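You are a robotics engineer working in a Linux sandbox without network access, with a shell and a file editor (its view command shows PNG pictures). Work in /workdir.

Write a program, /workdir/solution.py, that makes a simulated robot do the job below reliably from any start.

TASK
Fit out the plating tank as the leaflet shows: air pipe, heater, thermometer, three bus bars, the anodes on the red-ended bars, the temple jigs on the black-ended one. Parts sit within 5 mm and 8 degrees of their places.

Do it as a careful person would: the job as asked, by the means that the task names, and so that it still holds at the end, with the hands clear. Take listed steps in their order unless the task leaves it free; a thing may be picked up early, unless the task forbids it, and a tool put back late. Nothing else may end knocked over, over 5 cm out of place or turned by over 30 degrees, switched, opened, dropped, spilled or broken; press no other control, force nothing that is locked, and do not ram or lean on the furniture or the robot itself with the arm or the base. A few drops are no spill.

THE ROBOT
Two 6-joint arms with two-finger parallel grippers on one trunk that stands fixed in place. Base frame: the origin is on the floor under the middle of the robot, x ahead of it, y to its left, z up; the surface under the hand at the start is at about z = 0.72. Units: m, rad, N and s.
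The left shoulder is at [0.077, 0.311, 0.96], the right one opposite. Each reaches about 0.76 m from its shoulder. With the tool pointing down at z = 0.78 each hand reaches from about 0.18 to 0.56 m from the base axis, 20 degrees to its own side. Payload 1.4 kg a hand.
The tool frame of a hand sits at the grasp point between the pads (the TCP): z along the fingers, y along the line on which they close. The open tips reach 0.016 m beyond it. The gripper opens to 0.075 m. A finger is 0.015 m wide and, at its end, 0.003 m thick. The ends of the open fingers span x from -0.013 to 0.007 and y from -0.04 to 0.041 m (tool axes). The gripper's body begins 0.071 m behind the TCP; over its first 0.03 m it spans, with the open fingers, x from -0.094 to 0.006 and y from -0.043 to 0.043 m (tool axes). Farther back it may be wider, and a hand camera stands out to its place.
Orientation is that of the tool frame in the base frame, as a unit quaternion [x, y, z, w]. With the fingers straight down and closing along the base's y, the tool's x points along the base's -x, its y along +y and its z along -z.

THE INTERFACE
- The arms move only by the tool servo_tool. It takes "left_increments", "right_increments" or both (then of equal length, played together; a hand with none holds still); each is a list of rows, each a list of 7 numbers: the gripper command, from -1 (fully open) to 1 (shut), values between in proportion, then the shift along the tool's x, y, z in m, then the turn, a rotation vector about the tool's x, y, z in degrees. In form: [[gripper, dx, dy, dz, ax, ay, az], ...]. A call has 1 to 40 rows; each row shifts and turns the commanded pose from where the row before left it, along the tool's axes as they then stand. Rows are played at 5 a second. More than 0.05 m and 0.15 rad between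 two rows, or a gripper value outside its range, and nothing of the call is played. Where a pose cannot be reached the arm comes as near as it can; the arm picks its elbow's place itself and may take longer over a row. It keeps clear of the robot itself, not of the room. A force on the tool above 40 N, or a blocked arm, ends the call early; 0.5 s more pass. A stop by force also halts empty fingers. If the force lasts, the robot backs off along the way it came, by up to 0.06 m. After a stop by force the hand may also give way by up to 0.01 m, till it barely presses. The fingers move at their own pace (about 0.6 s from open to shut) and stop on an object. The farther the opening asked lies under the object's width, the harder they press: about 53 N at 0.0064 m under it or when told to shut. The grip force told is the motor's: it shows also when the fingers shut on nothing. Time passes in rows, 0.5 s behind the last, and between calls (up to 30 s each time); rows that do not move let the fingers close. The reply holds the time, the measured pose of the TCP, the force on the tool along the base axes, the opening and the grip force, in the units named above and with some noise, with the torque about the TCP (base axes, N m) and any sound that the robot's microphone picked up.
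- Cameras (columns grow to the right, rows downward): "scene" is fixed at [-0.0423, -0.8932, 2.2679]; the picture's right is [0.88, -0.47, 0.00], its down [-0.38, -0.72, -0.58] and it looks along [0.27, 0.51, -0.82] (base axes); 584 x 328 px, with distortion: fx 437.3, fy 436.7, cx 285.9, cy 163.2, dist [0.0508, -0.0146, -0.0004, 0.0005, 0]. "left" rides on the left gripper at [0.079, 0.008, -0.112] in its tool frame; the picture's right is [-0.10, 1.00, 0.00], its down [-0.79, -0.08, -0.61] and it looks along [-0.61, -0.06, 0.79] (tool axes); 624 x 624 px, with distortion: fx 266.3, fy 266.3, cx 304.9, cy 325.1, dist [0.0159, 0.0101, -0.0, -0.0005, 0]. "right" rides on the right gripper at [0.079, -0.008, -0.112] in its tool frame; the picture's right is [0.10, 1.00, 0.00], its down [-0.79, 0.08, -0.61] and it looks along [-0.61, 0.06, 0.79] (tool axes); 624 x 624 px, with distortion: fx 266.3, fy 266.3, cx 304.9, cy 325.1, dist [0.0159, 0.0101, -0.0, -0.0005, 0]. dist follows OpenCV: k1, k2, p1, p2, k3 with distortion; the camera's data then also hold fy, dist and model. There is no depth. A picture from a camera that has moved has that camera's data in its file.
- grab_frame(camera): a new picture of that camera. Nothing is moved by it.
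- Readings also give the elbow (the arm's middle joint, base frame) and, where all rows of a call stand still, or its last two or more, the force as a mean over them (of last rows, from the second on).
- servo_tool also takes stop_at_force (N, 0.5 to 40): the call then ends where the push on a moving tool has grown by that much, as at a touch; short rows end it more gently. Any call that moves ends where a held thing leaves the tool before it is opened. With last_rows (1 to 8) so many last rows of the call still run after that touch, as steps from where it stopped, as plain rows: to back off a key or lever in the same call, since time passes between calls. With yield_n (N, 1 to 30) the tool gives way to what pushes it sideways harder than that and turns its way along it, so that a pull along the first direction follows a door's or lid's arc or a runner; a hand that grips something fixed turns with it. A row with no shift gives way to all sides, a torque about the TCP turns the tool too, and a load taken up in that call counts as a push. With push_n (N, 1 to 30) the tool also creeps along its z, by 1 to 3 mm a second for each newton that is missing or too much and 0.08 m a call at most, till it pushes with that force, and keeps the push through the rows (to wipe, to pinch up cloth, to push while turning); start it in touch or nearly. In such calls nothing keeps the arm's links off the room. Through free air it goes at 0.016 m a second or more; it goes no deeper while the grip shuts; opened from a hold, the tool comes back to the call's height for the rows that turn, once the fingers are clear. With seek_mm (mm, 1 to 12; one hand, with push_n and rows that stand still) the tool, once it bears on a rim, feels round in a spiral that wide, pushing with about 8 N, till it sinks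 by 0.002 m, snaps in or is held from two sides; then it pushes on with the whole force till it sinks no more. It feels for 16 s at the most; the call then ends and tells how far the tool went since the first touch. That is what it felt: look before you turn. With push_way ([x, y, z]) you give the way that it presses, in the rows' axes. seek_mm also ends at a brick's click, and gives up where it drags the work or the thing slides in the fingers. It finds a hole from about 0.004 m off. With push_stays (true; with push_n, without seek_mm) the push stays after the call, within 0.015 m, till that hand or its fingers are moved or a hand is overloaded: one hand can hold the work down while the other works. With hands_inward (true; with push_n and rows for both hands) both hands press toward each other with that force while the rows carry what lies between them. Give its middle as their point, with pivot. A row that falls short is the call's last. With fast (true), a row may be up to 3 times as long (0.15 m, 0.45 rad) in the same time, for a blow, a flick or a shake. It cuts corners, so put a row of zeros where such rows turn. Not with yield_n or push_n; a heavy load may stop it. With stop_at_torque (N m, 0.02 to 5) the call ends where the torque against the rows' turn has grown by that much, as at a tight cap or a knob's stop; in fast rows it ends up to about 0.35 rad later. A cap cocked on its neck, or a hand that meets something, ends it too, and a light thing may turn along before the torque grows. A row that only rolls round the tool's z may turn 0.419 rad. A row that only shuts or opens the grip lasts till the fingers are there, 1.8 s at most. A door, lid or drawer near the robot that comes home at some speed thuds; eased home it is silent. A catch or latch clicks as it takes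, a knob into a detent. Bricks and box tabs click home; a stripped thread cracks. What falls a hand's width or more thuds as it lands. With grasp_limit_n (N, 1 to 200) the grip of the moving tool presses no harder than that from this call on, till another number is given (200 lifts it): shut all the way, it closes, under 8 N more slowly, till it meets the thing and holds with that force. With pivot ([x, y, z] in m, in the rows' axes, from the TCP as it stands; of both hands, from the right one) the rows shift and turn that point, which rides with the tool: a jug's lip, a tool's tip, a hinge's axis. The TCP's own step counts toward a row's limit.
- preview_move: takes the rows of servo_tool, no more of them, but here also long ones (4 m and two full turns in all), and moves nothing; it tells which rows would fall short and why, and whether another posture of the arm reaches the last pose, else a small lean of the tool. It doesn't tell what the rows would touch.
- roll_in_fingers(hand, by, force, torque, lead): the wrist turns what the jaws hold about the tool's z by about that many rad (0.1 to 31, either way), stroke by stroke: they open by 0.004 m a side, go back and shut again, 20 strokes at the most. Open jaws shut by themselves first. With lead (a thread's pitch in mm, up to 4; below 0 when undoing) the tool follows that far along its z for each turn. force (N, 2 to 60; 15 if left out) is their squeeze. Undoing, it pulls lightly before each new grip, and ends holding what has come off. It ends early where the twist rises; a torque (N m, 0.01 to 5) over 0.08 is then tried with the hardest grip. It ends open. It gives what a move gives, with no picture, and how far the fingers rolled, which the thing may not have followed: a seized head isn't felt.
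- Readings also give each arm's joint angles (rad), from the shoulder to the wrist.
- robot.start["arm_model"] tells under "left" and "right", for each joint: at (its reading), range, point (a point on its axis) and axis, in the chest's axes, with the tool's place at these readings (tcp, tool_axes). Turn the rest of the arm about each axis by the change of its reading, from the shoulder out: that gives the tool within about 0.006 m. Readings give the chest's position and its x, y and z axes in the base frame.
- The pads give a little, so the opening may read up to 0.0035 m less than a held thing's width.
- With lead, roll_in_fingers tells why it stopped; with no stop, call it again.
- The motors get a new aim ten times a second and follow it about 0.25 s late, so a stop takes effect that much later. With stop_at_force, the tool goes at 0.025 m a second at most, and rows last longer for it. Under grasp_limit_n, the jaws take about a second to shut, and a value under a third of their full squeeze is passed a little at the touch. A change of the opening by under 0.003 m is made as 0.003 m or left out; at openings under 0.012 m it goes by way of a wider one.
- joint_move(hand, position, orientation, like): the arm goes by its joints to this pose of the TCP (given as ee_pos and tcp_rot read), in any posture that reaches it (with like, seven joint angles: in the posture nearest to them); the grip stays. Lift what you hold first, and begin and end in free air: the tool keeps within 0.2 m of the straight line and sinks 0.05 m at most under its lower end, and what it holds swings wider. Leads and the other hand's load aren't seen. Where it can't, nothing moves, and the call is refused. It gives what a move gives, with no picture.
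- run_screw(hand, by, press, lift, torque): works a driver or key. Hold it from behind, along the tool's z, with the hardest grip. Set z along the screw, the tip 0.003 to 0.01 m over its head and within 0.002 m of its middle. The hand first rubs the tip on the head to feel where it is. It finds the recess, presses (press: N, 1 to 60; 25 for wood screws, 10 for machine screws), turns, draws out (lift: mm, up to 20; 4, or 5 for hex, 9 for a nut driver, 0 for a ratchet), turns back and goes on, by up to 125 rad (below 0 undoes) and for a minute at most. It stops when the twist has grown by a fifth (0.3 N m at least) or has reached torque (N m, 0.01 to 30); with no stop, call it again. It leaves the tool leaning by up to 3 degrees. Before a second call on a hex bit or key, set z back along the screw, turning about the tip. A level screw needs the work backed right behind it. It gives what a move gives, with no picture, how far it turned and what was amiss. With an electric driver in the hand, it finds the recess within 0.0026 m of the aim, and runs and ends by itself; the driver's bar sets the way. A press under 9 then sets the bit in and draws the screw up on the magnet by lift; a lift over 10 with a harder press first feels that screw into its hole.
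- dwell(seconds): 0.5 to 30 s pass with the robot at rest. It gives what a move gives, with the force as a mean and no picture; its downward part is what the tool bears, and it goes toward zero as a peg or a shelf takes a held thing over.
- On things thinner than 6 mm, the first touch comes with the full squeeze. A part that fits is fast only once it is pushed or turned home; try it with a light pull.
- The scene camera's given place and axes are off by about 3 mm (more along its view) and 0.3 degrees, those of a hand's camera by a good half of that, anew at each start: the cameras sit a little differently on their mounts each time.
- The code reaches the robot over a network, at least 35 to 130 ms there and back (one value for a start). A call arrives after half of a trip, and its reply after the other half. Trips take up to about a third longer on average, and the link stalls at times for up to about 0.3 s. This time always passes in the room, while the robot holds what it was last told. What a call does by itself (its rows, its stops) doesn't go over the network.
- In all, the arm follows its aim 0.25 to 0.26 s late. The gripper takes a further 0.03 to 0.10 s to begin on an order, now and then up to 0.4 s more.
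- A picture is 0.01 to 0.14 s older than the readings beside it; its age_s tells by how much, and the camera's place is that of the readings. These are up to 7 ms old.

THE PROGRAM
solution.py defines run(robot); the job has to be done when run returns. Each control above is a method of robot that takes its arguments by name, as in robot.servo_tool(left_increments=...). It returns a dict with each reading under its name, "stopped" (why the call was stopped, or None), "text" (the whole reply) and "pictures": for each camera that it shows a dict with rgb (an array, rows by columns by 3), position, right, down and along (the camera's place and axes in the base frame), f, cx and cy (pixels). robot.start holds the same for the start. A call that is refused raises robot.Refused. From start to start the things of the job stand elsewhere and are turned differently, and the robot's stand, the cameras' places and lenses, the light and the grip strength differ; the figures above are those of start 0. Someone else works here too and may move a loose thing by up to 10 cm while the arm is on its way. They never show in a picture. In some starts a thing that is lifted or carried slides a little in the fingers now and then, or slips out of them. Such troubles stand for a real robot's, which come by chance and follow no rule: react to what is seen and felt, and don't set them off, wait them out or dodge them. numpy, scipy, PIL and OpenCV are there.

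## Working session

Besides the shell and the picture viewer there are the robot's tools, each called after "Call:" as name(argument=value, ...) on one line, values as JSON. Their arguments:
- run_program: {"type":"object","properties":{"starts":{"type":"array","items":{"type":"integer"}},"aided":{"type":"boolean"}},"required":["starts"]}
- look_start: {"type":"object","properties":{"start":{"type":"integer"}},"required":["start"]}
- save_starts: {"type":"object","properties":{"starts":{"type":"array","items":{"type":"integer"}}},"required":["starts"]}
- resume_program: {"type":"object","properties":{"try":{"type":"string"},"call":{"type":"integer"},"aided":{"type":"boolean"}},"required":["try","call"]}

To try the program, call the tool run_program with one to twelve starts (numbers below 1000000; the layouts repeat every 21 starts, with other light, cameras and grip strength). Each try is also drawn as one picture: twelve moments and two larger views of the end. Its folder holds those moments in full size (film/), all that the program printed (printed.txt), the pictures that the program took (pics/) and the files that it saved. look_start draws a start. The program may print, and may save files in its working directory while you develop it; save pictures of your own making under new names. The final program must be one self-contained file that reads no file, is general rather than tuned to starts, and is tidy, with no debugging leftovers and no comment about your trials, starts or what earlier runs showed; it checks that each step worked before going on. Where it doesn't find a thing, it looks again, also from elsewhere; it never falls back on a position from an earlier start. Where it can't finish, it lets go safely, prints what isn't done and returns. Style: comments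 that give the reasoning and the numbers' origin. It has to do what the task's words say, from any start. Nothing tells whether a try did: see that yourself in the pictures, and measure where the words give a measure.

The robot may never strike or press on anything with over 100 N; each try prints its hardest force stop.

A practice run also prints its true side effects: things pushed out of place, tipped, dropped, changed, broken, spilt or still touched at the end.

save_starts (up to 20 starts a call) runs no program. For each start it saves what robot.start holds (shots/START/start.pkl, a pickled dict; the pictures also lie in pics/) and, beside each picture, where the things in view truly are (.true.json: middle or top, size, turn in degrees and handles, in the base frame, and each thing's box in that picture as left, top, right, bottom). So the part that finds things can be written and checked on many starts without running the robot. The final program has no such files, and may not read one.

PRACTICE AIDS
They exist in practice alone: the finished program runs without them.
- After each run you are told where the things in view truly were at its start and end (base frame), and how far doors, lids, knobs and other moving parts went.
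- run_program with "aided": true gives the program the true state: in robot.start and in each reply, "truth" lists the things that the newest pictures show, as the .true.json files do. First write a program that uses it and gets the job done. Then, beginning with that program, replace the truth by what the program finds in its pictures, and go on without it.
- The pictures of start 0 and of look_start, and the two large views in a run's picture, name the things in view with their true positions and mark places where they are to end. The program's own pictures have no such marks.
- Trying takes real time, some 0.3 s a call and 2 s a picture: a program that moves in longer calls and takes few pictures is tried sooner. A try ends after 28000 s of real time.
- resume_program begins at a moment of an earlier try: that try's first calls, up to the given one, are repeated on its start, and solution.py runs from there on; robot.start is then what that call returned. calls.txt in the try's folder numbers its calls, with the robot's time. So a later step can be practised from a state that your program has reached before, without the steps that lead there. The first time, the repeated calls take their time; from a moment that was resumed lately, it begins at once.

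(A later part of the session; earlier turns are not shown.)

```bash
cd /workdir; cat src/25_kinds.py src/70_planner.py src/55_arm.py
```

```text
# ------------------------------------------------- how each part is handled

JAW_ROOM = 16  # mm by which the open fingers are wider than what they take

# Ways to take a part: tool poses in its frame, the width that the pads meet at each, and
# the turns that the part may make as they close.
Holds = collections.namedtuple("Holds", "grips widths skews")


class Kind:
    """Lengths are in mm, in the part's own frame.

    The pads close on width at point, from one of the azimuths. way_out leads from the
    seat up into free air and way_in back down. Their rows are (u, v, height, step): a
    place to stop at and the length of the steps that lead there. u counts away from the
    fixture's middle. tips are the points that have to be right on the way. Let go, the
    part tilts by hang and has so much play in its seat. Where the reach is short, it may
    lean toward the robot by one of the leans, about a point pivots[n] below it at stop n."""

    def __init__(self, point, width, azimuths, way_out, way_in, tips, play, hang=0, leans=(0,), pivots=()):
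        self.point, self.width, self.tips = np.array(point) * MM, width, np.array(tips) * MM
        self.way_out, self.way_in = way_out, way_in
        self.play, self.hang, self.leans, self.pivots = play, hang, leans, pivots
        usual = [hand_at(point, azimuth, tilt) for azimuth in azimuths for tilt in range(10, 58, 3)]
        # A part that has fallen may have to be taken at any tilt, off the pads' middle, or by the fingertips alone.
        odd = [hand_at(point, azimuth, tilt) @ shift(x, 0, z) for x in (0, -5, 5) for z in (0, -6, -11)
               for azimuth in azimuths for tilt in range(-90, 91, 10)]
        self.holds, self.odd_holds = (Holds(grips, [width] * len(grips), [np.eye(4)]) for grips in (usual, odd))


def straight(*stops):
    return [(0, 0, height, step) for height, step in stops]


def rod_kind(width):
    """Heater and thermometer reach 86 mm into holes with under a millimetre to spare."""
    return Kind((0, 0, 21), width, range(0, 360, 10), straight((9, 3), (96, 8)),
                straight((108, 3), (93, 3), (76, 2.5), (0, 8)), [(0, 0, -85)], slack(0.5, 0.5, 0.3, 1, 1, 0.1))


def hook_kind(way_down, tip, hang, inward=0, **leaning):
    """A hook passes its bar a little behind its seat, so that strap and plate clear it. Before
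    its lip, which is 14 mm long, gets there, it is drawn in until the strap touches the bar.
    It is set upright before it is lifted: aslant, lip and strap would lock on the bar."""
    return Kind((0, 0, 21.5), 17.8, (90,), [(0, 0, 1, 7), (0, 0, 16, 4), (-inward, 1, 26, 5), (-inward, 1, 106, 12)],
                [(-inward, *stop) for stop in way_down] + [(0, -1.5, 22, 5), (0, 0, 0, 3)],
                [tip], slack(2, 0.6, 0.3, 1.3, 0.3, 1), hang, **leaning)


def bar_kind():
    """The far bar lies beyond the reach of an upright hand. Leaning, it still finds its
    notches by their chamfers, and it rights itself when let go. Its upper edge is kept
    clear of the dial and the heater's head first, its lower edge over the notches later."""
    kind = Kind((0, 0, 6), 5.8, (0, 180), straight((12, 4), (45, 12)),
                straight((45, 3), (24, 5), (16, 3), (9, 3), (0, 2.5)), [(-129, 0, -8), (129, 0, -8)],
                slack(2, 0.7, 0.3, 0.6, 0.1, 0.3), leans=range(-28, 35, 2), pivots=(-3, -2, 2, 7, 7.7))
    kind.holds.skews.extend([turn("x", 6), turn("x", 12)])  # where the tank is too close for an upright hand
    # A bar that has rolled over is taken by its edges or corner to corner, and stood up by a
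    # hand that leans toward the robot. Its ends are alike, so it may be turned end for end.
    kind.odd_holds.skews.append(turn("z", 180))
    for roll, azimuth, tilt, z in itertools.product(range(50, 91, 10), (0, 180), (0, 15, 30), (0, -4, -8)):
        kind.odd_holds.grips.append(turn("x", roll) @ hand_at((0, 0, 0), azimuth, tilt) @ shift(z=z))
        kind.odd_holds.widths.append(15.4 * np.sin(np.radians(roll)) + 5.8 * np.cos(np.radians(roll)))
    return kind


def stand_kind(u, azimuth):
    """A stand is only drawn along the table, by a free stretch of its near rail. Pushed, it would tip."""
    return Kind((u, -35, 119), 6, (azimuth,), [], straight((0, 3)), [(0, 0, 0)], slack(2, 2, 0.1, 0.1, 0.1, 1))


KINDS = {
    "anode stand": stand_kind(-4, 0),
    "jig stand": stand_kind(42, 180),
    "air pipe": Kind((-108, -24, 130), 15.8, range(0, 360, 10), straight((25, 8)),
                     straight((125, 4), (60, 12), (20, 8), (0, 3)), [(-80, -24, 0), (80, 24, 0)],
                     slack(1.2, 1.2, 0.3, 0.7, 0.3, 0.8)),
    "heater": rod_kind(23.8),
    "thermometer": rod_kind(26.6),
    "bus bar": bar_kind(),
    "anode": hook_kind([(3.5, 110, 4), (3.5, 42, 10)], (0, 0, -10), -4.7, leans=(0, 4, 8, 12), pivots=(110,)),
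    # A jig's wires would graze the heater's head or the dial: it comes down 11 mm farther in.
    "jig": hook_kind([(2, 114, 3), (2, 102, 3), (2, 86, 3), (1.5, 44, 10)], (0, 5, -50), -2.2, inward=11),
}
# ------------------------------------------------------------------- planning

# Which arm takes a part by which of its Holds to which seat, and how far it leans there.
Plan = collections.namedtuple("Plan", "cost arm grip width skew lean seat")


def poses_in(seat, kind, lean):
    # A leaning bar cannot sink as far into its notches: 0.1 mm less a degree.
    poses = [seat.pose @ shift(u * np.sign(seat.u), v, height) for u, v, height, _ in kind.way_in]
    for stop, depth in enumerate(kind.pivots):
        short = max(0, 0.1 * abs(lean) - kind.way_in[stop][2])
        poses[stop] = poses[stop] @ shift(z=short - depth) @ turn("x", lean) @ shift(z=depth)
    return poses


class Planner:
    def __init__(self, scene):
        self.scene = scene

    def obstacles(self, without):
        return self.scene.shapes(without) + [(FURNITURE, np.eye(4))]

    def escape(self, part):
        """A way out for a part that is astray: a sidestep, then up or along its own length to above the rims.

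        Returns the poses, and whether that way is free."""
        M, obstacles = part.pose, self.scene.shapes([part])
        rise = max(25 * MM, TABLE + 130 * MM - apply(M, part.shape.corners)[:, 2].min())
        ways = [(pose(p=side * MM * M[:3, 1] + (0, 0, 4 * MM)) @ M, pose(p=side * MM * M[:3, 1] + rise * along) @ M)
                for side in (0, -4, 4, -8, 8, -12, 12) for along in [np.eye(3)[2]] + [M[:3, 2]] * int(M[2, 2] > 0.7)]
        gaps = np.array([[clearance([(part.shape, P)], obstacles, 3 * MM) for P in [A] + subdivide([A, B], 6)]
                         for A, B in ways])
        best = np.argmax(gaps.mean(1) + gaps.min(1) - [0.1 * distance(A, M) for A, _ in ways])
        # Errors may put the part a little inside what it leans on. But it must not lift what lies above it.
        return [M, *ways[best]], gaps[best].min() > min(0, clearance([(part.shape, M)], obstacles)) - 3 * MM

    def way_out(self, part, source, skew=np.eye(4)):
        """The part's poses from a seat, or from where it is, into free air; and the step lengths between them."""
        if source is part and part.astray:
            return [M @ skew for M in self.escape(part)[0]], (3, 6)
        kind, start = part.kind, source.pose @ skew
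        outward = np.sign((part.seat if source is part else source).u)
        poses = [start @ turn("x", -kind.hang) @ shift(u * outward, v, height) for u, v, height, _ in kind.way_out]
        return [start] + poses, [stop[3] for stop in kind.way_out]

    def transfer(self, part, seat, source=None):
        """The best plan to take the part to the seat, or None. The source is as for way_out; with none it is in a hand."""
        kind, arms, options = part.kind, self.scene.arms, []
        grips, widths, skews = kind.holds
        if source is None:
            arms = [arm for arm in arms if arm.held is part]
            grips, widths, skews = [inv(part.value)], [arms[0].opening], [np.eye(4)]
        elif source is part and part.astray:
            if not self.escape(part)[1]:
                return None
            grips, widths, skews = kind.odd_holds
        grips, ways = np.array(grips), [self.way_out(part, source, skew)[0] if source else [] for skew in skews]
        # Prefer a hand that is near upright and has the part in the middle of its pads, ...
        oddness = (np.abs(np.degrees(np.arccos(-grips[:, 2, 2])) - 25) / 10
                   + np.linalg.norm(grips[:, :3, 3] - kind.point, axis=1) / (4 * MM))
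        for arm, (k, skew), lean in itertools.product(arms, enumerate(skews), kind.leans):
            tools = np.array(ways[k] + poses_in(seat, kind, lean))[:, None] @ grips
            margin = arm.links.margin(tools).min(0)
            wrist_yaw = np.degrees(np.abs(arm.linkage.angles(tools)[..., 4])).max(0)
            tipping = np.degrees(np.arccos(skew[2, 2])) + abs(lean)
            # ... straight on its arm and well inside its range.
            costs = oddness + wrist_yaw / 30 + tipping / 5 + ((0.035 - margin).clip(0) / 0.012) ** 2
            options += [(Plan(costs[i], arm, grips[i], widths[i], skew, lean, seat), i, k, tools[-1, i])
                        for i in np.flatnonzero(margin > (6 * MM if source else 2 * MM))]
        obstacles, best = self.obstacles([part]), None

        def gap(tool, width):
            """The fingertips should keep 4 mm from things, the rest of the hand 12 mm."""
            return min(3 * clearance(hand_shapes(tool, width + JAW_ROOM)[1:], obstacles, 4 * MM),
                       clearance([(PALM, tool), (CAMERA, tool)], obstacles, 12 * MM))

        @functools.cache
        def gap_at_source(i, k):
            least = 12 * MM
            for height in (0, 30, 60, 100) if source else ():  # the hand comes straight down
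                least = least > 0 and min(least, gap(raised(ways[k][0] @ grips[i], height), widths[i]))
            return least

        for plan, i, k, seated in sorted(options, key=lambda option: option[0].cost):
            if best and plan.cost > best.cost:
                break
            least = gap_at_source(i, k) > 0 and min(gap_at_source(i, k), gap(seated, plan.width))
            plan = plan._replace(cost=plan.cost + (12 * MM - least) / (2 * MM))
            if least > 0 and (not best or plan.cost < best.cost):
                best = plan
        return best

    def route(self, arm, goal):
        """Tool poses from where the hand is to the goal: up by the shoulder, across by the joints, down."""
        start, root = arm.hand.pose, arm.links.root
        obstacles = self.obstacles([arm.held])
        obstacles += [s for other in self.scene.arms if other is not arm
                      for s in other.shapes() + [(CAMERA, other.hand.pose)]]

        def gap(tool):
            load = [(arm.held.shape, tool @ arm.held.value)] if arm.held else []
            return clearance(hand_shapes(tool, arm.opening) + [(CAMERA, tool)] + load, obstacles, 25 * MM)

        def lifted(tool, height):
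            q = arm.linkage.angles(inv(root) @ tool)
            angle = max(0, height - tool[2, 3]) / np.linalg.norm(tool[:2, 3] - root[:2, 3] - arm.linkage.base[:2])
            return arm.links.nearest(q + angle * np.array([0, -1, 0, 0.5, 0, 0]))

        best, ends = (-np.inf, None), [(tool, gap(tool)) for tool in (start, goal)]
        for height in (0, 0.94, 0.97, 1.0, 1.03, 1.06, 1.1):
            corners = [lifted(start, 0), lifted(start, height), lifted(goal, height), lifted(goal, 0)]
            way = [root @ arm.linkage.tool(a + (b - a) * share) for a, b in zip(corners, corners[1:])
                   for share in np.linspace(0, 1, int(np.abs(b - a).max() / 0.04) + 2)[1:] if (a != b).any()]
            way = way or [start]
            # The gap may be as narrow as it is at either end, and must widen from there.
            spare = min(gap(tool) - min(20 * MM, *(g + 0.15 * distance(tool, end) - MM for end, g in ends))
                        for tool in way)
            best = max(best, (spare, way), key=lambda option: option[0])
            if spare >= 0:
                break
        if best[0] < -12 * MM:
            raise Trouble("no free way for the %s hand" % arm.side)
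        return best[1]
# ------------------------------------------------------------------- the arms

class Trouble(Exception):
    """A step did not go as planned."""


class Stuck(Exception):
    """Trying again would not help."""


def raised(M, height):
    return shift(z=height) @ M


def subdivide(poses, step):
    """The poses after the first, with more between them at most step mm or step / 4 degrees apart."""
    result = []
    for A, B in zip(poses, poses[1:]):
        count = int(max(distance(A, B) / MM, 4 * angle_between(A, B)) / step) + 1
        result += [between(A, B, k / count) for k in range(1, count + 1)]
    return result


class Arm:
    """Moves one hand to true poses, as far as the belief knows the arm's errors.

    Three poses are kept in the motors' terms: where they read, where they are meant to
    read (the aim), and the command. The command leads each joint by what its friction
    will cost, and adds trims that are learnt from the misses."""

    DRAG = np.array([1.5, 4, 4, 10, 11, 9]) * 1e-3  # rad by which a joint trails a slow command
    FINGERTIPS = np.array([[0, 0, 8 * MM]])

    def __init__(self, robot, belief, side):
        self.robot, self.side = robot, side
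        self.linkage = Linkage(robot.start, side)
        self.links = Links(belief, self.linkage)
        self.hand = Frame(belief, self.links, np.eye(4), slack(0.5, 0.5, 0.5, 0.2, 0.2, 0.2))
        self.read = self.aim = self.command = self.linkage.tool(self.linkage.at_start)
        self.mount = inv(self.read) @ camera_pose(robot.start["pictures"][side])
        self.camera = Frame(belief, self.hand, self.mount, slack(1.2, 1.2, 2, 0.2, 0.2, 0.2))
        self.lead, self.joint_trim, self.trim = np.zeros(6), np.zeros(6), np.zeros(3)
        self.grip, self.opening = -1.0, robot.start[side + "_grip_width"] / MM
        self.force, self.rides_high = np.zeros(3), 0.0  # the latter: how far above its aim the free hand came to rest
        self.in_step = False  # whether self.command is exactly the robot's own commanded pose
        self.held = self.first_hold = None  # the part in the hand, and its pose there when it was taken

    def shapes(self):
        """Hand and arm as they stand now."""
        _, points, axes = self.links.chain()
        limbs = [(LIMB, pose(np.c_[way, axes[1], np.cross(way, axes[1])], a))
                 for a, way in zip(points[1:3], unit(np.diff(points[1:4], axis=0)))]
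        return hand_shapes(self.hand.pose, self.opening) + limbs

    def note(self, reply):
        self.read, self.opening = tool_pose(reply, self.side), reply[self.side + "_grip_width"] / MM
        self.force = reply[self.side + "_wrist_force"]
        self.links.read(self.linkage.angles(self.read))

    def wait(self, seconds=0.5):
        self.note(self.robot.dwell(seconds=seconds))

    def picture(self):
        self.wait()
        # A picture's pose has more digits than a reading, so it serves as the reading.
        view = View(self.robot.grab_frame(camera=self.side)["pictures"][self.side])
        self.read = view.pose @ inv(self.mount)
        self.links.read(self.linkage.angles(self.read))
        return view

    def get_in_step(self):
        """Stay where the hand is, by a move after which the commanded pose is known exactly."""
        here = self.read
        self.note(self.robot.joint_move(hand=self.side, position=here[:3, 3].tolist(),
                                        orientation=Rotation.from_matrix(here[:3, :3]).as_quat().tolist(),
                                        like=self.linkage.readings(self.linkage.angles(here)).tolist()))
        self.aim, self.command, self.in_step = here, here, True

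    def play(self, commands, pace, **options):
        """Command these poses in turn, at pace mm a row. False if the robot stopped short."""
        way = [self.command] + subdivide([self.command] + commands, pace)
        for first in range(0, len(way) - 1, 40):
            stretch = way[first:first + 41]
            steps = [inv(A) @ B for A, B in zip(stretch, stretch[1:])]
            rows = [[self.grip, *D[:3, 3].tolist(), *np.degrees(rotvec(D)).tolist()] for D in steps]
            reply = self.robot.servo_tool(**{self.side + "_increments": rows}, **options)
            self.note(reply)
            if reply["stopped"]:
                # The robot leaves its command on the way, as far along as the tool got, unless it says otherwise.
                on_the_way = min(stretch[:1] + subdivide(stretch, 1), key=lambda M: distance(M, self.read))
                self.command = self.read if "now the measured" in reply["stopped"] else on_the_way
                self.aim, self.in_step = self.read, False
                return False
            self.command = stretch[-1]
        return True

    def aim_at(self, tool):
        """Make this true pose the aim, and return the command for it."""
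        q = self.links.motors_for(tool @ inv(self.hand.value))
        self.lead = (self.lead + 4 * (q - self.linkage.angles(self.aim)) / self.DRAG).clip(-1, 1)
        self.aim = self.linkage.tool(q)
        return pose(p=self.trim) @ self.linkage.tool(q + self.lead * self.DRAG + self.joint_trim)

    def miss(self, points):
        """The way from where these points of the hand are to their aim."""
        return apply(self.aim, points) - apply(self.read, points)

    def trim_wrist(self, gain):
        """Take back a share of the last miss in direction, and return that miss (rad)."""
        miss = self.linkage.angles(self.aim) - self.links.q
        miss = np.array([miss[1:4].sum(), miss[4], miss[5]])  # the three pitches add up
        self.joint_trim[3:] += gain * miss.clip(-0.03, 0.03)
        return np.abs(miss).max()

    def go(self, tools, pace=30):
        """Straight from pose to pose, through free air. What it falls short by is mostly sag, and starts the trims."""
        self.trim, self.joint_trim = np.zeros(3), np.zeros(6)
        if not self.play([self.aim_at(tool) for tool in tools], pace):
            raise Trouble("the %s arm was stopped on its way" % self.side)
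        self.trim_wrist(0.8)
        self.rides_high = max(0.0, self.read[2, 3] - self.aim[2, 3])

    def step_to(self, tool, points):
        """One short, slow step that takes back 0.4 of the last miss of these points.

        Each step scatters by about half a millimetre, so taking back more would only add noise."""
        self.trim = (self.trim + 0.4 * self.miss(points).mean(0).clip(-3 * MM, 3 * MM)).clip(-10 * MM, 10 * MM)
        return self.play([self.aim_at(tool)], 12, stop_at_force=40)

    def settle(self, tool, points, within):
        """In free air, turn the hand to this pose and bring these points to within so many mm."""
        for _ in range(5):
            self.step_to(tool, points)
            if self.trim_wrist(0.4) < 0.012 and np.linalg.norm(self.miss(points), axis=1).max() < within * MM:
                break

    def is_held_back(self, way):
        """Whether something holds the rising hand down or the sinking hand up.

        Friction alone reads as up to 4 N, and the heaviest part adds as much. A hard touch gives 9 N at
        4 mm above the command; one at the far end of a long part is softer, and shows only in the height."""
        if way[2] > -0.5:
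            return way[2] > 0.5 and self.force[2] < -9
        above = self.read[2, 3] - self.linkage.tool(self.linkage.angles(self.aim) + self.joint_trim)[2, 3] - self.trim[2]
        return above > (3.5 * MM if self.force[2] > 5 else 6.5 * MM + self.rides_high)

    def creep(self, start, end, points, step):
        """From one pose to the next in short steps. False, and no longer pressing, if the hand is held back."""
        way, free = unit(apply(end, points).mean(0) - apply(start, points).mean(0)), self.trim
        for tool in subdivide([start, end], step):
            for again in range(4):
                moving = self.step_to(tool, points)
                lag = self.miss(points).mean(0) @ way
                if not moving or (again and lag > 2.5 * MM and self.is_held_back(way)):
                    self.trim, self.aim = free, self.read
                    self.play([self.aim_at(self.hand.pose)], 12)
                    return False
                if lag < 3 * MM:
                    break
            free = self.trim if lag < 1.5 * MM else free
        return True

    def open_to(self, width):
        """Set the fingers; 0 shuts them with full force."""
        self.grip = float(np.clip(1 - width / 37.5, -1, 1))
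        self.play([self.command] * 2, 12)
```

```bash
cd /workdir; cat src/60_scene.py src/50_belief.py
```

```text
# ------------------------------------------------------------ what stands where

ANYWHERE = slack(150, 150, 0.3, 0.1, 0.1, 30)
ASTRAY = slack(6, 6, 6, 8, 5, 5)  # a part that has missed its seat
FEWEST_SAMPLES = 20
# A thing that is where the fit puts it shows about 0.75 of its edges. Chance gives 0.25,
# and a fit that has slid along the thing's own long edges up to 0.6.
SEEN, SURE = 0.45, 0.62


class Thing(Frame):
    def __init__(self, table, name, shape):
        super().__init__(table.belief, table, np.eye(4), ANYWHERE)
        self.name, self.shape, self.lost = name, shape, True

    @property
    def located(self):
        return not self.lost and self.parent.located


class Part(Thing):
    """A thing that the hands move. Its home is where it is kept beforehand, its seat where it last rested."""

    def __init__(self, table, name, shape, home=None):
        super().__init__(table, name, shape)
        self.kind, self.home, self.seat = KINDS[name], home, None
        if home:
            self.rest_in(home)

    def rest_in(self, seat):
        self.assume(seat.fixture, seat.local @ turn("x", self.kind.hang), self.kind.play)
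        self.seat, self.lost = seat, False

    @property
    def astray(self):
        """Whether it lies anyhow, rather than more or less in the seat where it last rested."""
        return distance(self.pose, self.seat.pose) > 8 * MM or angle_between(self.pose, self.seat.pose) > 15

    def sits_in(self, seat):
        """The task allows 5 mm and 8 degrees; some of that is kept back for errors of measurement.

        Each end is judged by itself: a bar that is perched on one wall is 6 mm high there."""
        resting, ends = seat.pose @ turn("x", self.kind.hang), self.kind.tips * [1, 1, 0]
        along, across, up = np.abs(apply(inv(resting) @ self.pose, ends) - ends).max(0) / MM
        return (self.located and self.parent is seat.fixture and along < 4.5 and np.hypot(across, up) < 3.5
                and angle_between(self.pose, resting) < 7)


class Seat:
    """A place for a part on a fixture, in mm from the fixture's origin or from another one."""

    def __init__(self, fixture, u, v, z, origin=np.eye(4)):
        self.fixture, self.u, self.v, self.z, self.origin = fixture, u, v, z, origin

    @property
    def local(self):
        return self.origin @ shift(self.u, self.v, self.z)

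    @property
    def pose(self):
        return self.fixture.pose @ self.local


class BarSeat(Seat):
    """A hook's place on a bus bar in the tank. The bar has some play in its notches."""

    def __init__(self, tank, bar, u):
        super().__init__(tank, u, 0, 125.7)
        self.bar = bar

    @property
    def local(self):
        u, v, _ = apply(self.bar.value, (self.u * MM, 0, 7.7 * MM)) / MM
        return shift((u + self.u) / 2, v, self.z)


class Scene:
    """The things on the table, and the means to find and measure them in pictures."""

    def __init__(self, belief, arms):
        self.belief, self.arms = belief, arms
        self.table = table = Frame(belief, None, np.eye(4), np.zeros(6))
        self.tank = Thing(table, "tank", TANK)
        self.anode_stand = Part(table, "anode stand", ANODE_STAND)
        self.jig_stand = Part(table, "jig stand", JIG_STAND)
        self.holder = Thing(table, "heater holder", HOLDER)
        self.rest = Thing(table, "bar rest", BAR_REST)
        self.pipe = Part(table, "air pipe", PIPE)
        self.heater = Part(table, "heater", HEATER, Seat(self.holder, -25, 0, 103.7))
        self.thermometer = Part(table, "thermometer", THERMOMETER, Seat(self.holder, 25, 0, 103.7))
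        self.bars = [Part(table, "bus bar", BAR, Seat(self.rest, 0, v, 20)) for v in (30, 0, -30)]
        self.anodes = [Part(table, "anode", ANODE, Seat(self.anode_stand, u, v, 117.7))
                       for v in (-35, 35) for u in (37, -37)]
        self.jigs = [Part(table, "jig", JIG, Seat(self.jig_stand, 0, v, 117.7)) for v in (-35, 35)]
        self.fixtures = [self.tank, self.anode_stand, self.jig_stand, self.holder, self.rest]
        self.things = [frame for frame in belief.frames if isinstance(frame, Thing)]

    def load_of(self, fixture):
        return [t for t in self.things if t.parent is fixture and not t.lost]

    def shapes(self, without=()):
        return [(t.shape, t.pose) for t in self.things if t.located and t not in without]

    def jostle(self, fixture):
        """Nothing is screwed down: a touch may shift a fixture a little, and its load within its play."""
        if fixture is not self.table:
            fixture.loosen(slack(0.6, 0.6, 0, 0, 0, 0.3))
            for part in self.load_of(fixture):
                part.loosen(0.25 * part.kind.play)

    def take(self, arm, part, plan):
        """The closing pads square a part up and centre it. That also tells where the camera sits on the hand."""
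        fixture, roll = part.parent, 1.5 if plan.width == part.kind.width else 8  # corners give it no square hold
        part.hand_to(arm.hand, plan.skew)
        part.loosen(slack(0.5, 3, 0.5, roll, 1, 1.5), inv(part.value))
        across, point = part.value[1, :3], plan.grip[:3, 3]
        J = np.r_[across, np.cross(point, across)][None] @ part.relative_to(arm.hand)
        self.belief.update(J, self.belief.spread(J), -apply(part.value, point)[1:2], (0.3 * MM) ** 2)
        arm.held, arm.first_hold = part, part.value
        self.jostle(fixture)

    def leave(self, arm, seat):
        self.jostle(seat.fixture)
        arm.held.rest_in(seat)
        arm.held = None
        arm.links.shake(size=2)

    # -- measuring

    def edges(self, view, camera, things):
        """For each of these things, the edge samples that the camera should see."""
        view.pose = camera.pose
        shapes, arms = {t: (t.shape, t.pose) for t in self.things if t.located}, [arm.shapes() for arm in self.arms]
        return {t: view.visible([(t.shape, t.pose)], sum(arms, [shapes[o] for o in shapes if o is not t]))
                for t in things}

    def hits(self, view, camera, things):
        return view.hits(np.vstack([np.zeros((0, 7)), *self.edges(view, camera, things).values()]))

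    def support(self, view, camera, thing):
        """The share of its own and its load's edges that the picture shows; 1 if too few are in sight to tell."""
        hits = self.hits(view, camera, [thing] + self.load_of(thing))
        return hits.mean() if len(hits) > 3 * FEWEST_SAMPLES else 1.0

    def agreement(self, view, camera):
        """How many more edge samples of the whole scene the picture shows than chance would.

        Taken over everything, a thing gains nothing by borrowing the edges of what it hides."""
        return (self.hits(view, camera, [t for t in self.things if t.located]) - 0.35).sum()

    def spread(self, camera, things):
        """How the things' poses against the camera hang on the belief's errors, and their covariance.

        The added slack stands for the errors of the models themselves."""
        J = np.vstack([t.relative_to(camera) for t in things])
        return J, self.belief.spread(J) + np.diag(np.tile(slack(0.15, 0.15, 0.15, 0.07, 0.07, 0.07), len(things)) ** 2)

    def in_sight(self, view, camera, things):
        """Those of the things that show, the best seen first; their samples; their poses."""
        groups = self.edges(view, camera, things)
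        things = sorted((t for t in things if len(groups[t]) >= FEWEST_SAMPLES), key=lambda t: -len(groups[t]))
        return things, [groups[t] for t in things], np.array([t.pose for t in things])

    def observe(self, view, camera, things, within=np.inf):
        """Fit the things to a picture, all at once, and correct the belief by those that fit."""
        things, groups, frames = self.in_sight(view, camera, things)
        if not things:
            return
        # First guesses move them all as one, since it is the camera that is least sure.
        before, (J, spread) = self.belief.save(), self.spread(camera, things)
        fits = [view.fit(groups, frames, spread, spread[:, :6] @ np.linalg.solve(spread[:6, :6], guess), scale)
                for guess, scale in view.fine_guesses(np.vstack(groups), frames[0], spread[:6, :6], within)]
        x, _, groups = max(fits, key=lambda fit: view.hits(np.vstack(fit[2])).mean()
                           - 0.003 * fit[0] @ np.linalg.solve(spread, fit[0]))
        # From there other edges may be in sight, so the fit that counts starts afresh.
        # It is repeated without any thing that then proves doubtful.
        trusted = [t for t, samples in zip(things, groups) if view.hits(samples).mean() > SEEN - 0.1]
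        while trusted:
            rows = np.repeat([t in trusted for t in things], 6)
            self.belief.update(J[rows], spread[rows][:, rows], x[rows], spread[rows][:, rows])
            shown, groups, frames = self.in_sight(view, camera, trusted)
            if shown:
                J_there, spread_there = self.spread(camera, shown)
                more, narrowed, groups = view.fit(groups, frames, spread_there, np.zeros(len(J_there)), 1)
                shown = [t for t, samples in zip(shown, groups) if view.hits(samples).mean() > SEEN]
            if len(shown) == len(trusted):
                self.belief.update(J_there, spread_there, more, narrowed)
                return
            self.belief.restore(before)
            trusted = shown

    def observe_loose(self, view, camera, part, likely, unlikely):
        """Measure a part that has most likely kept its place. False if it should show and does not.

        likely and unlikely are (change to the belief, share of the part's edges that it has to
        win): a freer fit always wins some from grain and model errors. The unlikely change
        is tried only if the part's fit is poor without it."""
        def outcome(change, share):
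            self.belief.restore(before)
            change()
            self.observe(view, camera, [part])
            merit = self.agreement(view, camera) - share * (count + 100)
            return merit, self.hits(view, camera, [part]), self.belief.save()

        before, count = self.belief.save(), len(self.hits(view, camera, [part]))
        if count < 2 * FEWEST_SAMPLES:  # it is behind something
            return True
        best = max((outcome(*option) for option in [(lambda: None, 0), *likely]), key=lambda result: result[0])
        if best[1].sum() < SURE * len(best[1]):
            best = max(best, outcome(*unlikely), key=lambda result: result[0])
        self.belief.restore(best[2])
        return best[1].sum() > (SEEN - 0.1) * len(best[1])

    def observe_resting(self, view, camera, part):
        """Distant pictures may have led the fit astray, so it is also tried afresh from the seat."""
        return self.observe_loose(view, camera, part, [(lambda: part.rest_in(part.seat), 0.02)],
                                  (lambda: part.loosen(ASTRAY), 0.1))

    def observe_held(self, view, arm):
        """A part that slips sinks between the pads; one that touches something swings about them."""
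        part, tool = arm.held, inv(arm.held.value)
        likely = [(lambda: part.loosen(slack(0.5, 0.5, 9, 1, 1, 0.3), pose(p=tool[:3, 3])), 0.07),
                  (lambda: part.loosen(slack(0.7, 0.1, 0.7, 0.3, 4, 0.3), tool), 0.06)]
        return self.observe_loose(view, arm.camera, part, likely,
                                  (lambda: part.loosen(slack(7, 0.2, 7, 1, 8, 1), tool), 0.13))

    def tell_bars_apart(self, view, camera):
        """The bar with the least red end caps is the black one."""
        caps = np.array([(s * x, 0, 9.4) for s in (-1, 1) for x in range(140, 157, 4)]) * MM
        blinds = self.shapes(self.bars) + [s for arm in self.arms for s in arm.shapes()]
        view.pose = camera.pose
        colours = [view.colours(apply(bar.pose, caps), blinds) for bar in self.bars]
        if min(map(len, colours)) >= 4:
            redness = [np.median(c[:, 0] / c.sum(1)) for c in colours]
            if sorted(redness)[1] > min(redness) + 0.1:
                for bar, value in zip(self.bars, redness):
                    bar.shape = BLACK_BAR if value == min(redness) else RED_BAR

    def anchor(self, view, camera, without):
        """Measure all that is in sight, and follow what was moved. Returns the supports of the things on the table."""
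        self.observe(view, camera, [t for t in self.things if t.located and t not in without])
        for thing in self.load_of(self.table):
            self.follow(view, camera, thing)
        return {thing: self.support(view, camera, thing) for thing in self.load_of(self.table)}

    # -- finding

    def follow(self, view, camera, thing):
        """Take a clearly better fit nearby or up to 10 cm away, if there is one.

        A thing that is far off or half hidden can win up to 50 samples by chance, so it takes more."""
        around = [thing.pose @ shift(x, y) for x in (-80, 0, 80) for y in (-80, 0, 80)]
        for seeds, cell in (([thing.pose], slack(12, 12, 0.1, 0.1, 0.1, 4)), (around, slack(24, 24, 0.1, 0.1, 0.1, 12))):
            if self.support(view, camera, thing) < SURE + 0.06:
                self.search(view, camera, thing, seeds, cell, 60)

    def search(self, view, camera, thing, seeds, cell, gain):
        """Look for a thing standing on the table, in cells of this spread round the seed poses.

        A pose is taken if half of the thing's edges show there and the scene's agreement grows by gain."""
        before, was_lost, group = self.belief.save(), thing.lost, [thing] + self.load_of(thing)
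        best = self.agreement(view, camera) + gain, before
        view.pose = camera.pose
        others = self.shapes(group)
        blinds = others + [s for arm in self.arms for s in arm.shapes()]
        layout = [(t.shape, inv(thing.pose) @ t.pose) for t in group]
        candidates = []
        for seed in seeds:
            if not view.inside(view.project(apply(seed, thing.shape.corners))).any():
                continue
            samples = view.visible([(shape, seed @ M) for shape, M in layout], blinds)
            if len(samples) > 3 * FEWEST_SAMPLES:
                guesses = view.guesses(samples, seed, np.diag(cell ** 2), 2 if len(seeds) > 1 else 5, 1500)
                candidates += [(score * len(samples) ** 0.25, seed @ screw(x)) for score, x, _ in guesses]
        tried = []
        for _, M in sorted(candidates, key=lambda candidate: -candidate[0]):
            if len(tried) == 6 or any(distance(M, other) < 8 * MM and angle_between(M, other) < 6 for other in tried):
                continue
            if clearance([(thing.shape, M)], others) < -8 * MM:
                continue
            tried.append(M)
            thing.assume(self.table, on_table(*M[:2, 3], yaw_of(M)), ANYWHERE)
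            thing.lost = False
            self.observe(view, camera, group, within=5)
            # A few edges that peep out from behind something else prove little.
            hits = self.hits(view, camera, group)
            alone = len(view.visible([(t.shape, t.pose) for t in group]))
            if hits.sum() > 0.5 * max(len(hits), 0.6 * alone, 4 * FEWEST_SAMPLES):
                best = max(best, (self.agreement(view, camera), self.belief.save()), key=lambda result: result[0])
            self.belief.restore(before)
        self.belief.restore(best[1])
        thing.lost = was_lost and best[1] is before
        if best[1] is not before and isinstance(thing, Part):
            thing.seat = thing.home = Seat(self.table, 0, 0, 0, thing.value)

    def search_table(self, view, camera, thing):
        """Anywhere within reach, turned up to 50 degrees either way from facing the robot."""
        seeds = [on_table(x, y, yaw) for x in (0.36, 0.48, 0.6) for y in np.arange(-0.54, 0.45, 0.12)
                 for yaw in (-123, -90, -57)]
        view.pose = camera.pose
        seeds = [M for M in seeds if view.inside(view.project(apply(M, [thing.shape.centre])))[0]]
        self.search(view, camera, thing, seeds, slack(36, 36, 0.1, 0.1, 0.1, 10), 0)
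        if thing.located:
            self.search(view, camera, thing, [thing.pose], slack(12, 12, 0.1, 0.1, 0.1, 4), 10)
# --------------------------------------------------------------------- belief
#
# The hands lie millimetres and degrees from where the motors say, and the fits are to a
# millimetre. So one Kalman filter holds all that is uncertain: each arm's errors, the
# camera mounts, and the pose of every thing relative to whatever carries it. A picture
# measures a thing relative to a camera and so corrects everything between the two.

class Belief:
    def __init__(self):
        self.cov, self.frames = np.zeros((0, 0)), []

    def enrol(self, frame, sigmas):
        first = len(self.cov)
        self.cov = block_diag(self.cov, np.diag(sigmas ** 2))
        self.frames.append(frame)
        return slice(first, len(self.cov))

    def spread(self, J):
        return J @ self.cov @ J.T

    def update(self, J, spread, change, narrowed):
        """Learn that J @ error, with covariance spread so far, is change with covariance narrowed."""
        gain = np.linalg.solve(spread, J @ self.cov).T
        self.cov = self.cov - gain @ (spread - narrowed) @ gain.T
        self.cov = (self.cov + self.cov.T) / 2
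        for frame in self.frames:
            frame.correct(gain[frame.slot] @ change)

    def fade(self, slot, keep, root):
        """Keep that share of what is known about these errors, and add fresh ones: root's columns."""
        scale = np.ones(len(self.cov))
        scale[slot] = keep
        self.cov = self.cov * scale * scale[:, None]
        self.cov[slot, slot] += root @ root.T

    def save(self):
        return self.cov, [(frame.parent, frame.value) for frame in self.frames]

    def restore(self, saved):
        self.cov = saved[0]
        for frame, (parent, value) in zip(self.frames, saved[1]):
            frame.parent, frame.value = parent, value


class Frame:
    """An uncertain pose (its value) relative to a parent frame, or to the base."""

    located = True

    def __init__(self, belief, parent, value, sigmas):
        self.belief, self.parent, self.value = belief, parent, value
        self.slot = belief.enrol(self, sigmas)

    @property
    def pose(self):
        return self.parent.pose @ self.value if self.parent else self.value

    def jacobian(self):
        """How this frame moves in the base frame with each error that the belief holds."""
        J = self.parent.jacobian() if self.parent else np.zeros((6, len(self.belief.cov)))
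        J[:, self.slot] = adjoint(self.pose)
        return J

    def relative_to(self, other):
        """The same, for its motion against another frame and in its own axes."""
        return adjoint(inv(self.pose)) @ (self.jacobian() - other.jacobian())

    def correct(self, error):
        self.value = self.value @ screw(error)

    def loosen(self, sigmas, axes=np.eye(4)):
        """It may have moved by so much along and about these axes, given in its own frame."""
        self.belief.fade(self.slot, 1, adjoint(axes) * sigmas)

    def assume(self, parent, value, sigmas):
        """Forget all about it and start from a guess."""
        self.parent, self.value = parent, value
        self.belief.fade(self.slot, 0, np.diag(sigmas))

    def hand_to(self, parent, turned=np.eye(4)):
        """From now on it rides on another frame, turned so about its own axes."""
        change = np.eye(len(self.belief.cov))
        change[self.slot] = adjoint(inv(turned)) @ self.relative_to(parent)
        self.belief.cov = self.belief.spread(change)
        self.parent, self.value = parent, inv(parent.pose) @ self.pose @ turned


class Links(Frame):
    """The tool's pose as the links really stand. Its value is a list of joint errors (rad):
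    fixed offsets, give under gravity, and play that changes as each joint moves.

    The figures are this type of arm's, from hand-camera pictures in many postures."""

    OFFSET = np.array([0.005, 0.006, 0.005, 0.04, 0.02, 0.05])
    GIVE = np.array([0, 1.2, 1.4, 5.3, 14.7, 0]) * 1e-3  # per N m
    GIVE_SPREAD = np.array([0.01, 0.3, 0.4, 1, 2.5, 4]) * 1e-3
    PLAY = np.array([0.003, 0.0022, 0.0015, 0.0025, 0.0025, 0.002])
    NOSE_UP = 0.95  # degrees: the readings allow for the mean sag

    def __init__(self, belief, linkage):
        shoulder = Frame(belief, None, pose(p=linkage.base) @ turn("y", -self.NOSE_UP), slack(1, 1, 1, 0.17, 0.17, 0.05))
        super().__init__(belief, shoulder, np.r_[np.zeros(6), self.GIVE, np.zeros(6)],
                         np.r_[self.OFFSET, self.GIVE_SPREAD, self.PLAY])
        self.linkage, self.q = linkage, linkage.at_start
        self._terms, self._cached = self.terms(self.q), (None, None, None)
        # The readings are true in position, despite the offsets, with the tool pointing
        # down in the middle of its range.
        self.lever = linkage.jacobian(linkage.angles(hand_at((440, linkage.base[1] / MM, 850), 0, 0)))[:3]

    def terms(self, q):
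        # Rough masses (kg) at elbow, wrist and gripper: their scale is part of the give.
        tool, points, axes = self.linkage.chain(q)
        torque = np.zeros(6)
        for place, mass, joints in ((points[2], 1.0, 2), (points[3], 0.6, 3), (points[4], 0.6, 4),
                                    (apply(tool, (-0.044, 0, -0.09)), 0.7, 6)):
            torque[:joints] += (np.cross(place - points, (0, 0, -9.8 * mass)) * axes).sum(1)[:joints]
        return np.hstack([np.eye(6), np.diag(torque), np.eye(6)])

    def read(self, q):
        """Take new motor angles. Play is taken up within about a degree of travel."""
        keep = np.exp(-np.abs(q - self.q) / 0.02)
        self.q, self._terms = q, self.terms(q)
        self.shake(keep)

    def shake(self, keep=0.0, size=1.0):
        self.value = np.r_[self.value[:12], keep * self.value[12:]]
        self.belief.fade(slice(self.slot.stop - 6, self.slot.stop), keep,
                         np.diag(size * self.PLAY * np.sqrt(1 - keep ** 2)))

    @property
    def root(self):
        """Takes the linkage's own base frame to the true one."""
        return self.parent.pose @ pose(p=-self.linkage.base - self.lever @ self.value[:6])

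    def chain(self):
        """The tool's true pose, and a point on each joint's axis with its direction."""
        if self._cached[0] is not self.value or self._cached[1] is not self.q:
            root, (tool, points, axes) = self.root, self.linkage.chain(self.q + self._terms @ self.value)
            self._cached = self.value, self.q, (root @ tool, apply(root, points), axes @ root[:3, :3].T)
        return self._cached[2]

    @property
    def pose(self):
        return self.chain()[0]

    def jacobian(self):
        _, points, axes = self.chain()
        J = self.parent.jacobian()
        J[:, self.slot] = np.c_[np.cross(points, axes), axes].T @ self._terms
        J[:3, self.slot.start:self.slot.start + 6] -= self.lever
        return J

    def correct(self, error):
        self.value = self.value + error

    def motors_for(self, tool):
        """The motor angles that put the links at this pose."""
        q = self.linkage.angles(inv(self.root) @ tool)
        return q - self.terms(q - self._terms @ self.value) @ self.value

    def margin(self, tools):
        """How far the poses are inside the arm's range. A degree at a joint counts as 3 mm."""
        q, spare = self.linkage.solve(inv(self.root) @ tools)
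        q = q - self.value[:6]
        room = np.minimum(q - self.linkage.limits[0], self.linkage.limits[1] - q).min(-1)
        return np.minimum(spare, 3 * MM * np.degrees(room))

    def nearest(self, q):
        """The nearest link angles that are 2 degrees inside the range, with the elbow still bent."""
        q = q + max(0, np.radians(12) - q[2]) * np.array([0, -0.5, 1, -0.5, 0, 0])  # this keeps the hand's place
        return q.clip(*self.linkage.limits + self.value[:6] + np.radians([[2], [-2]]))
```

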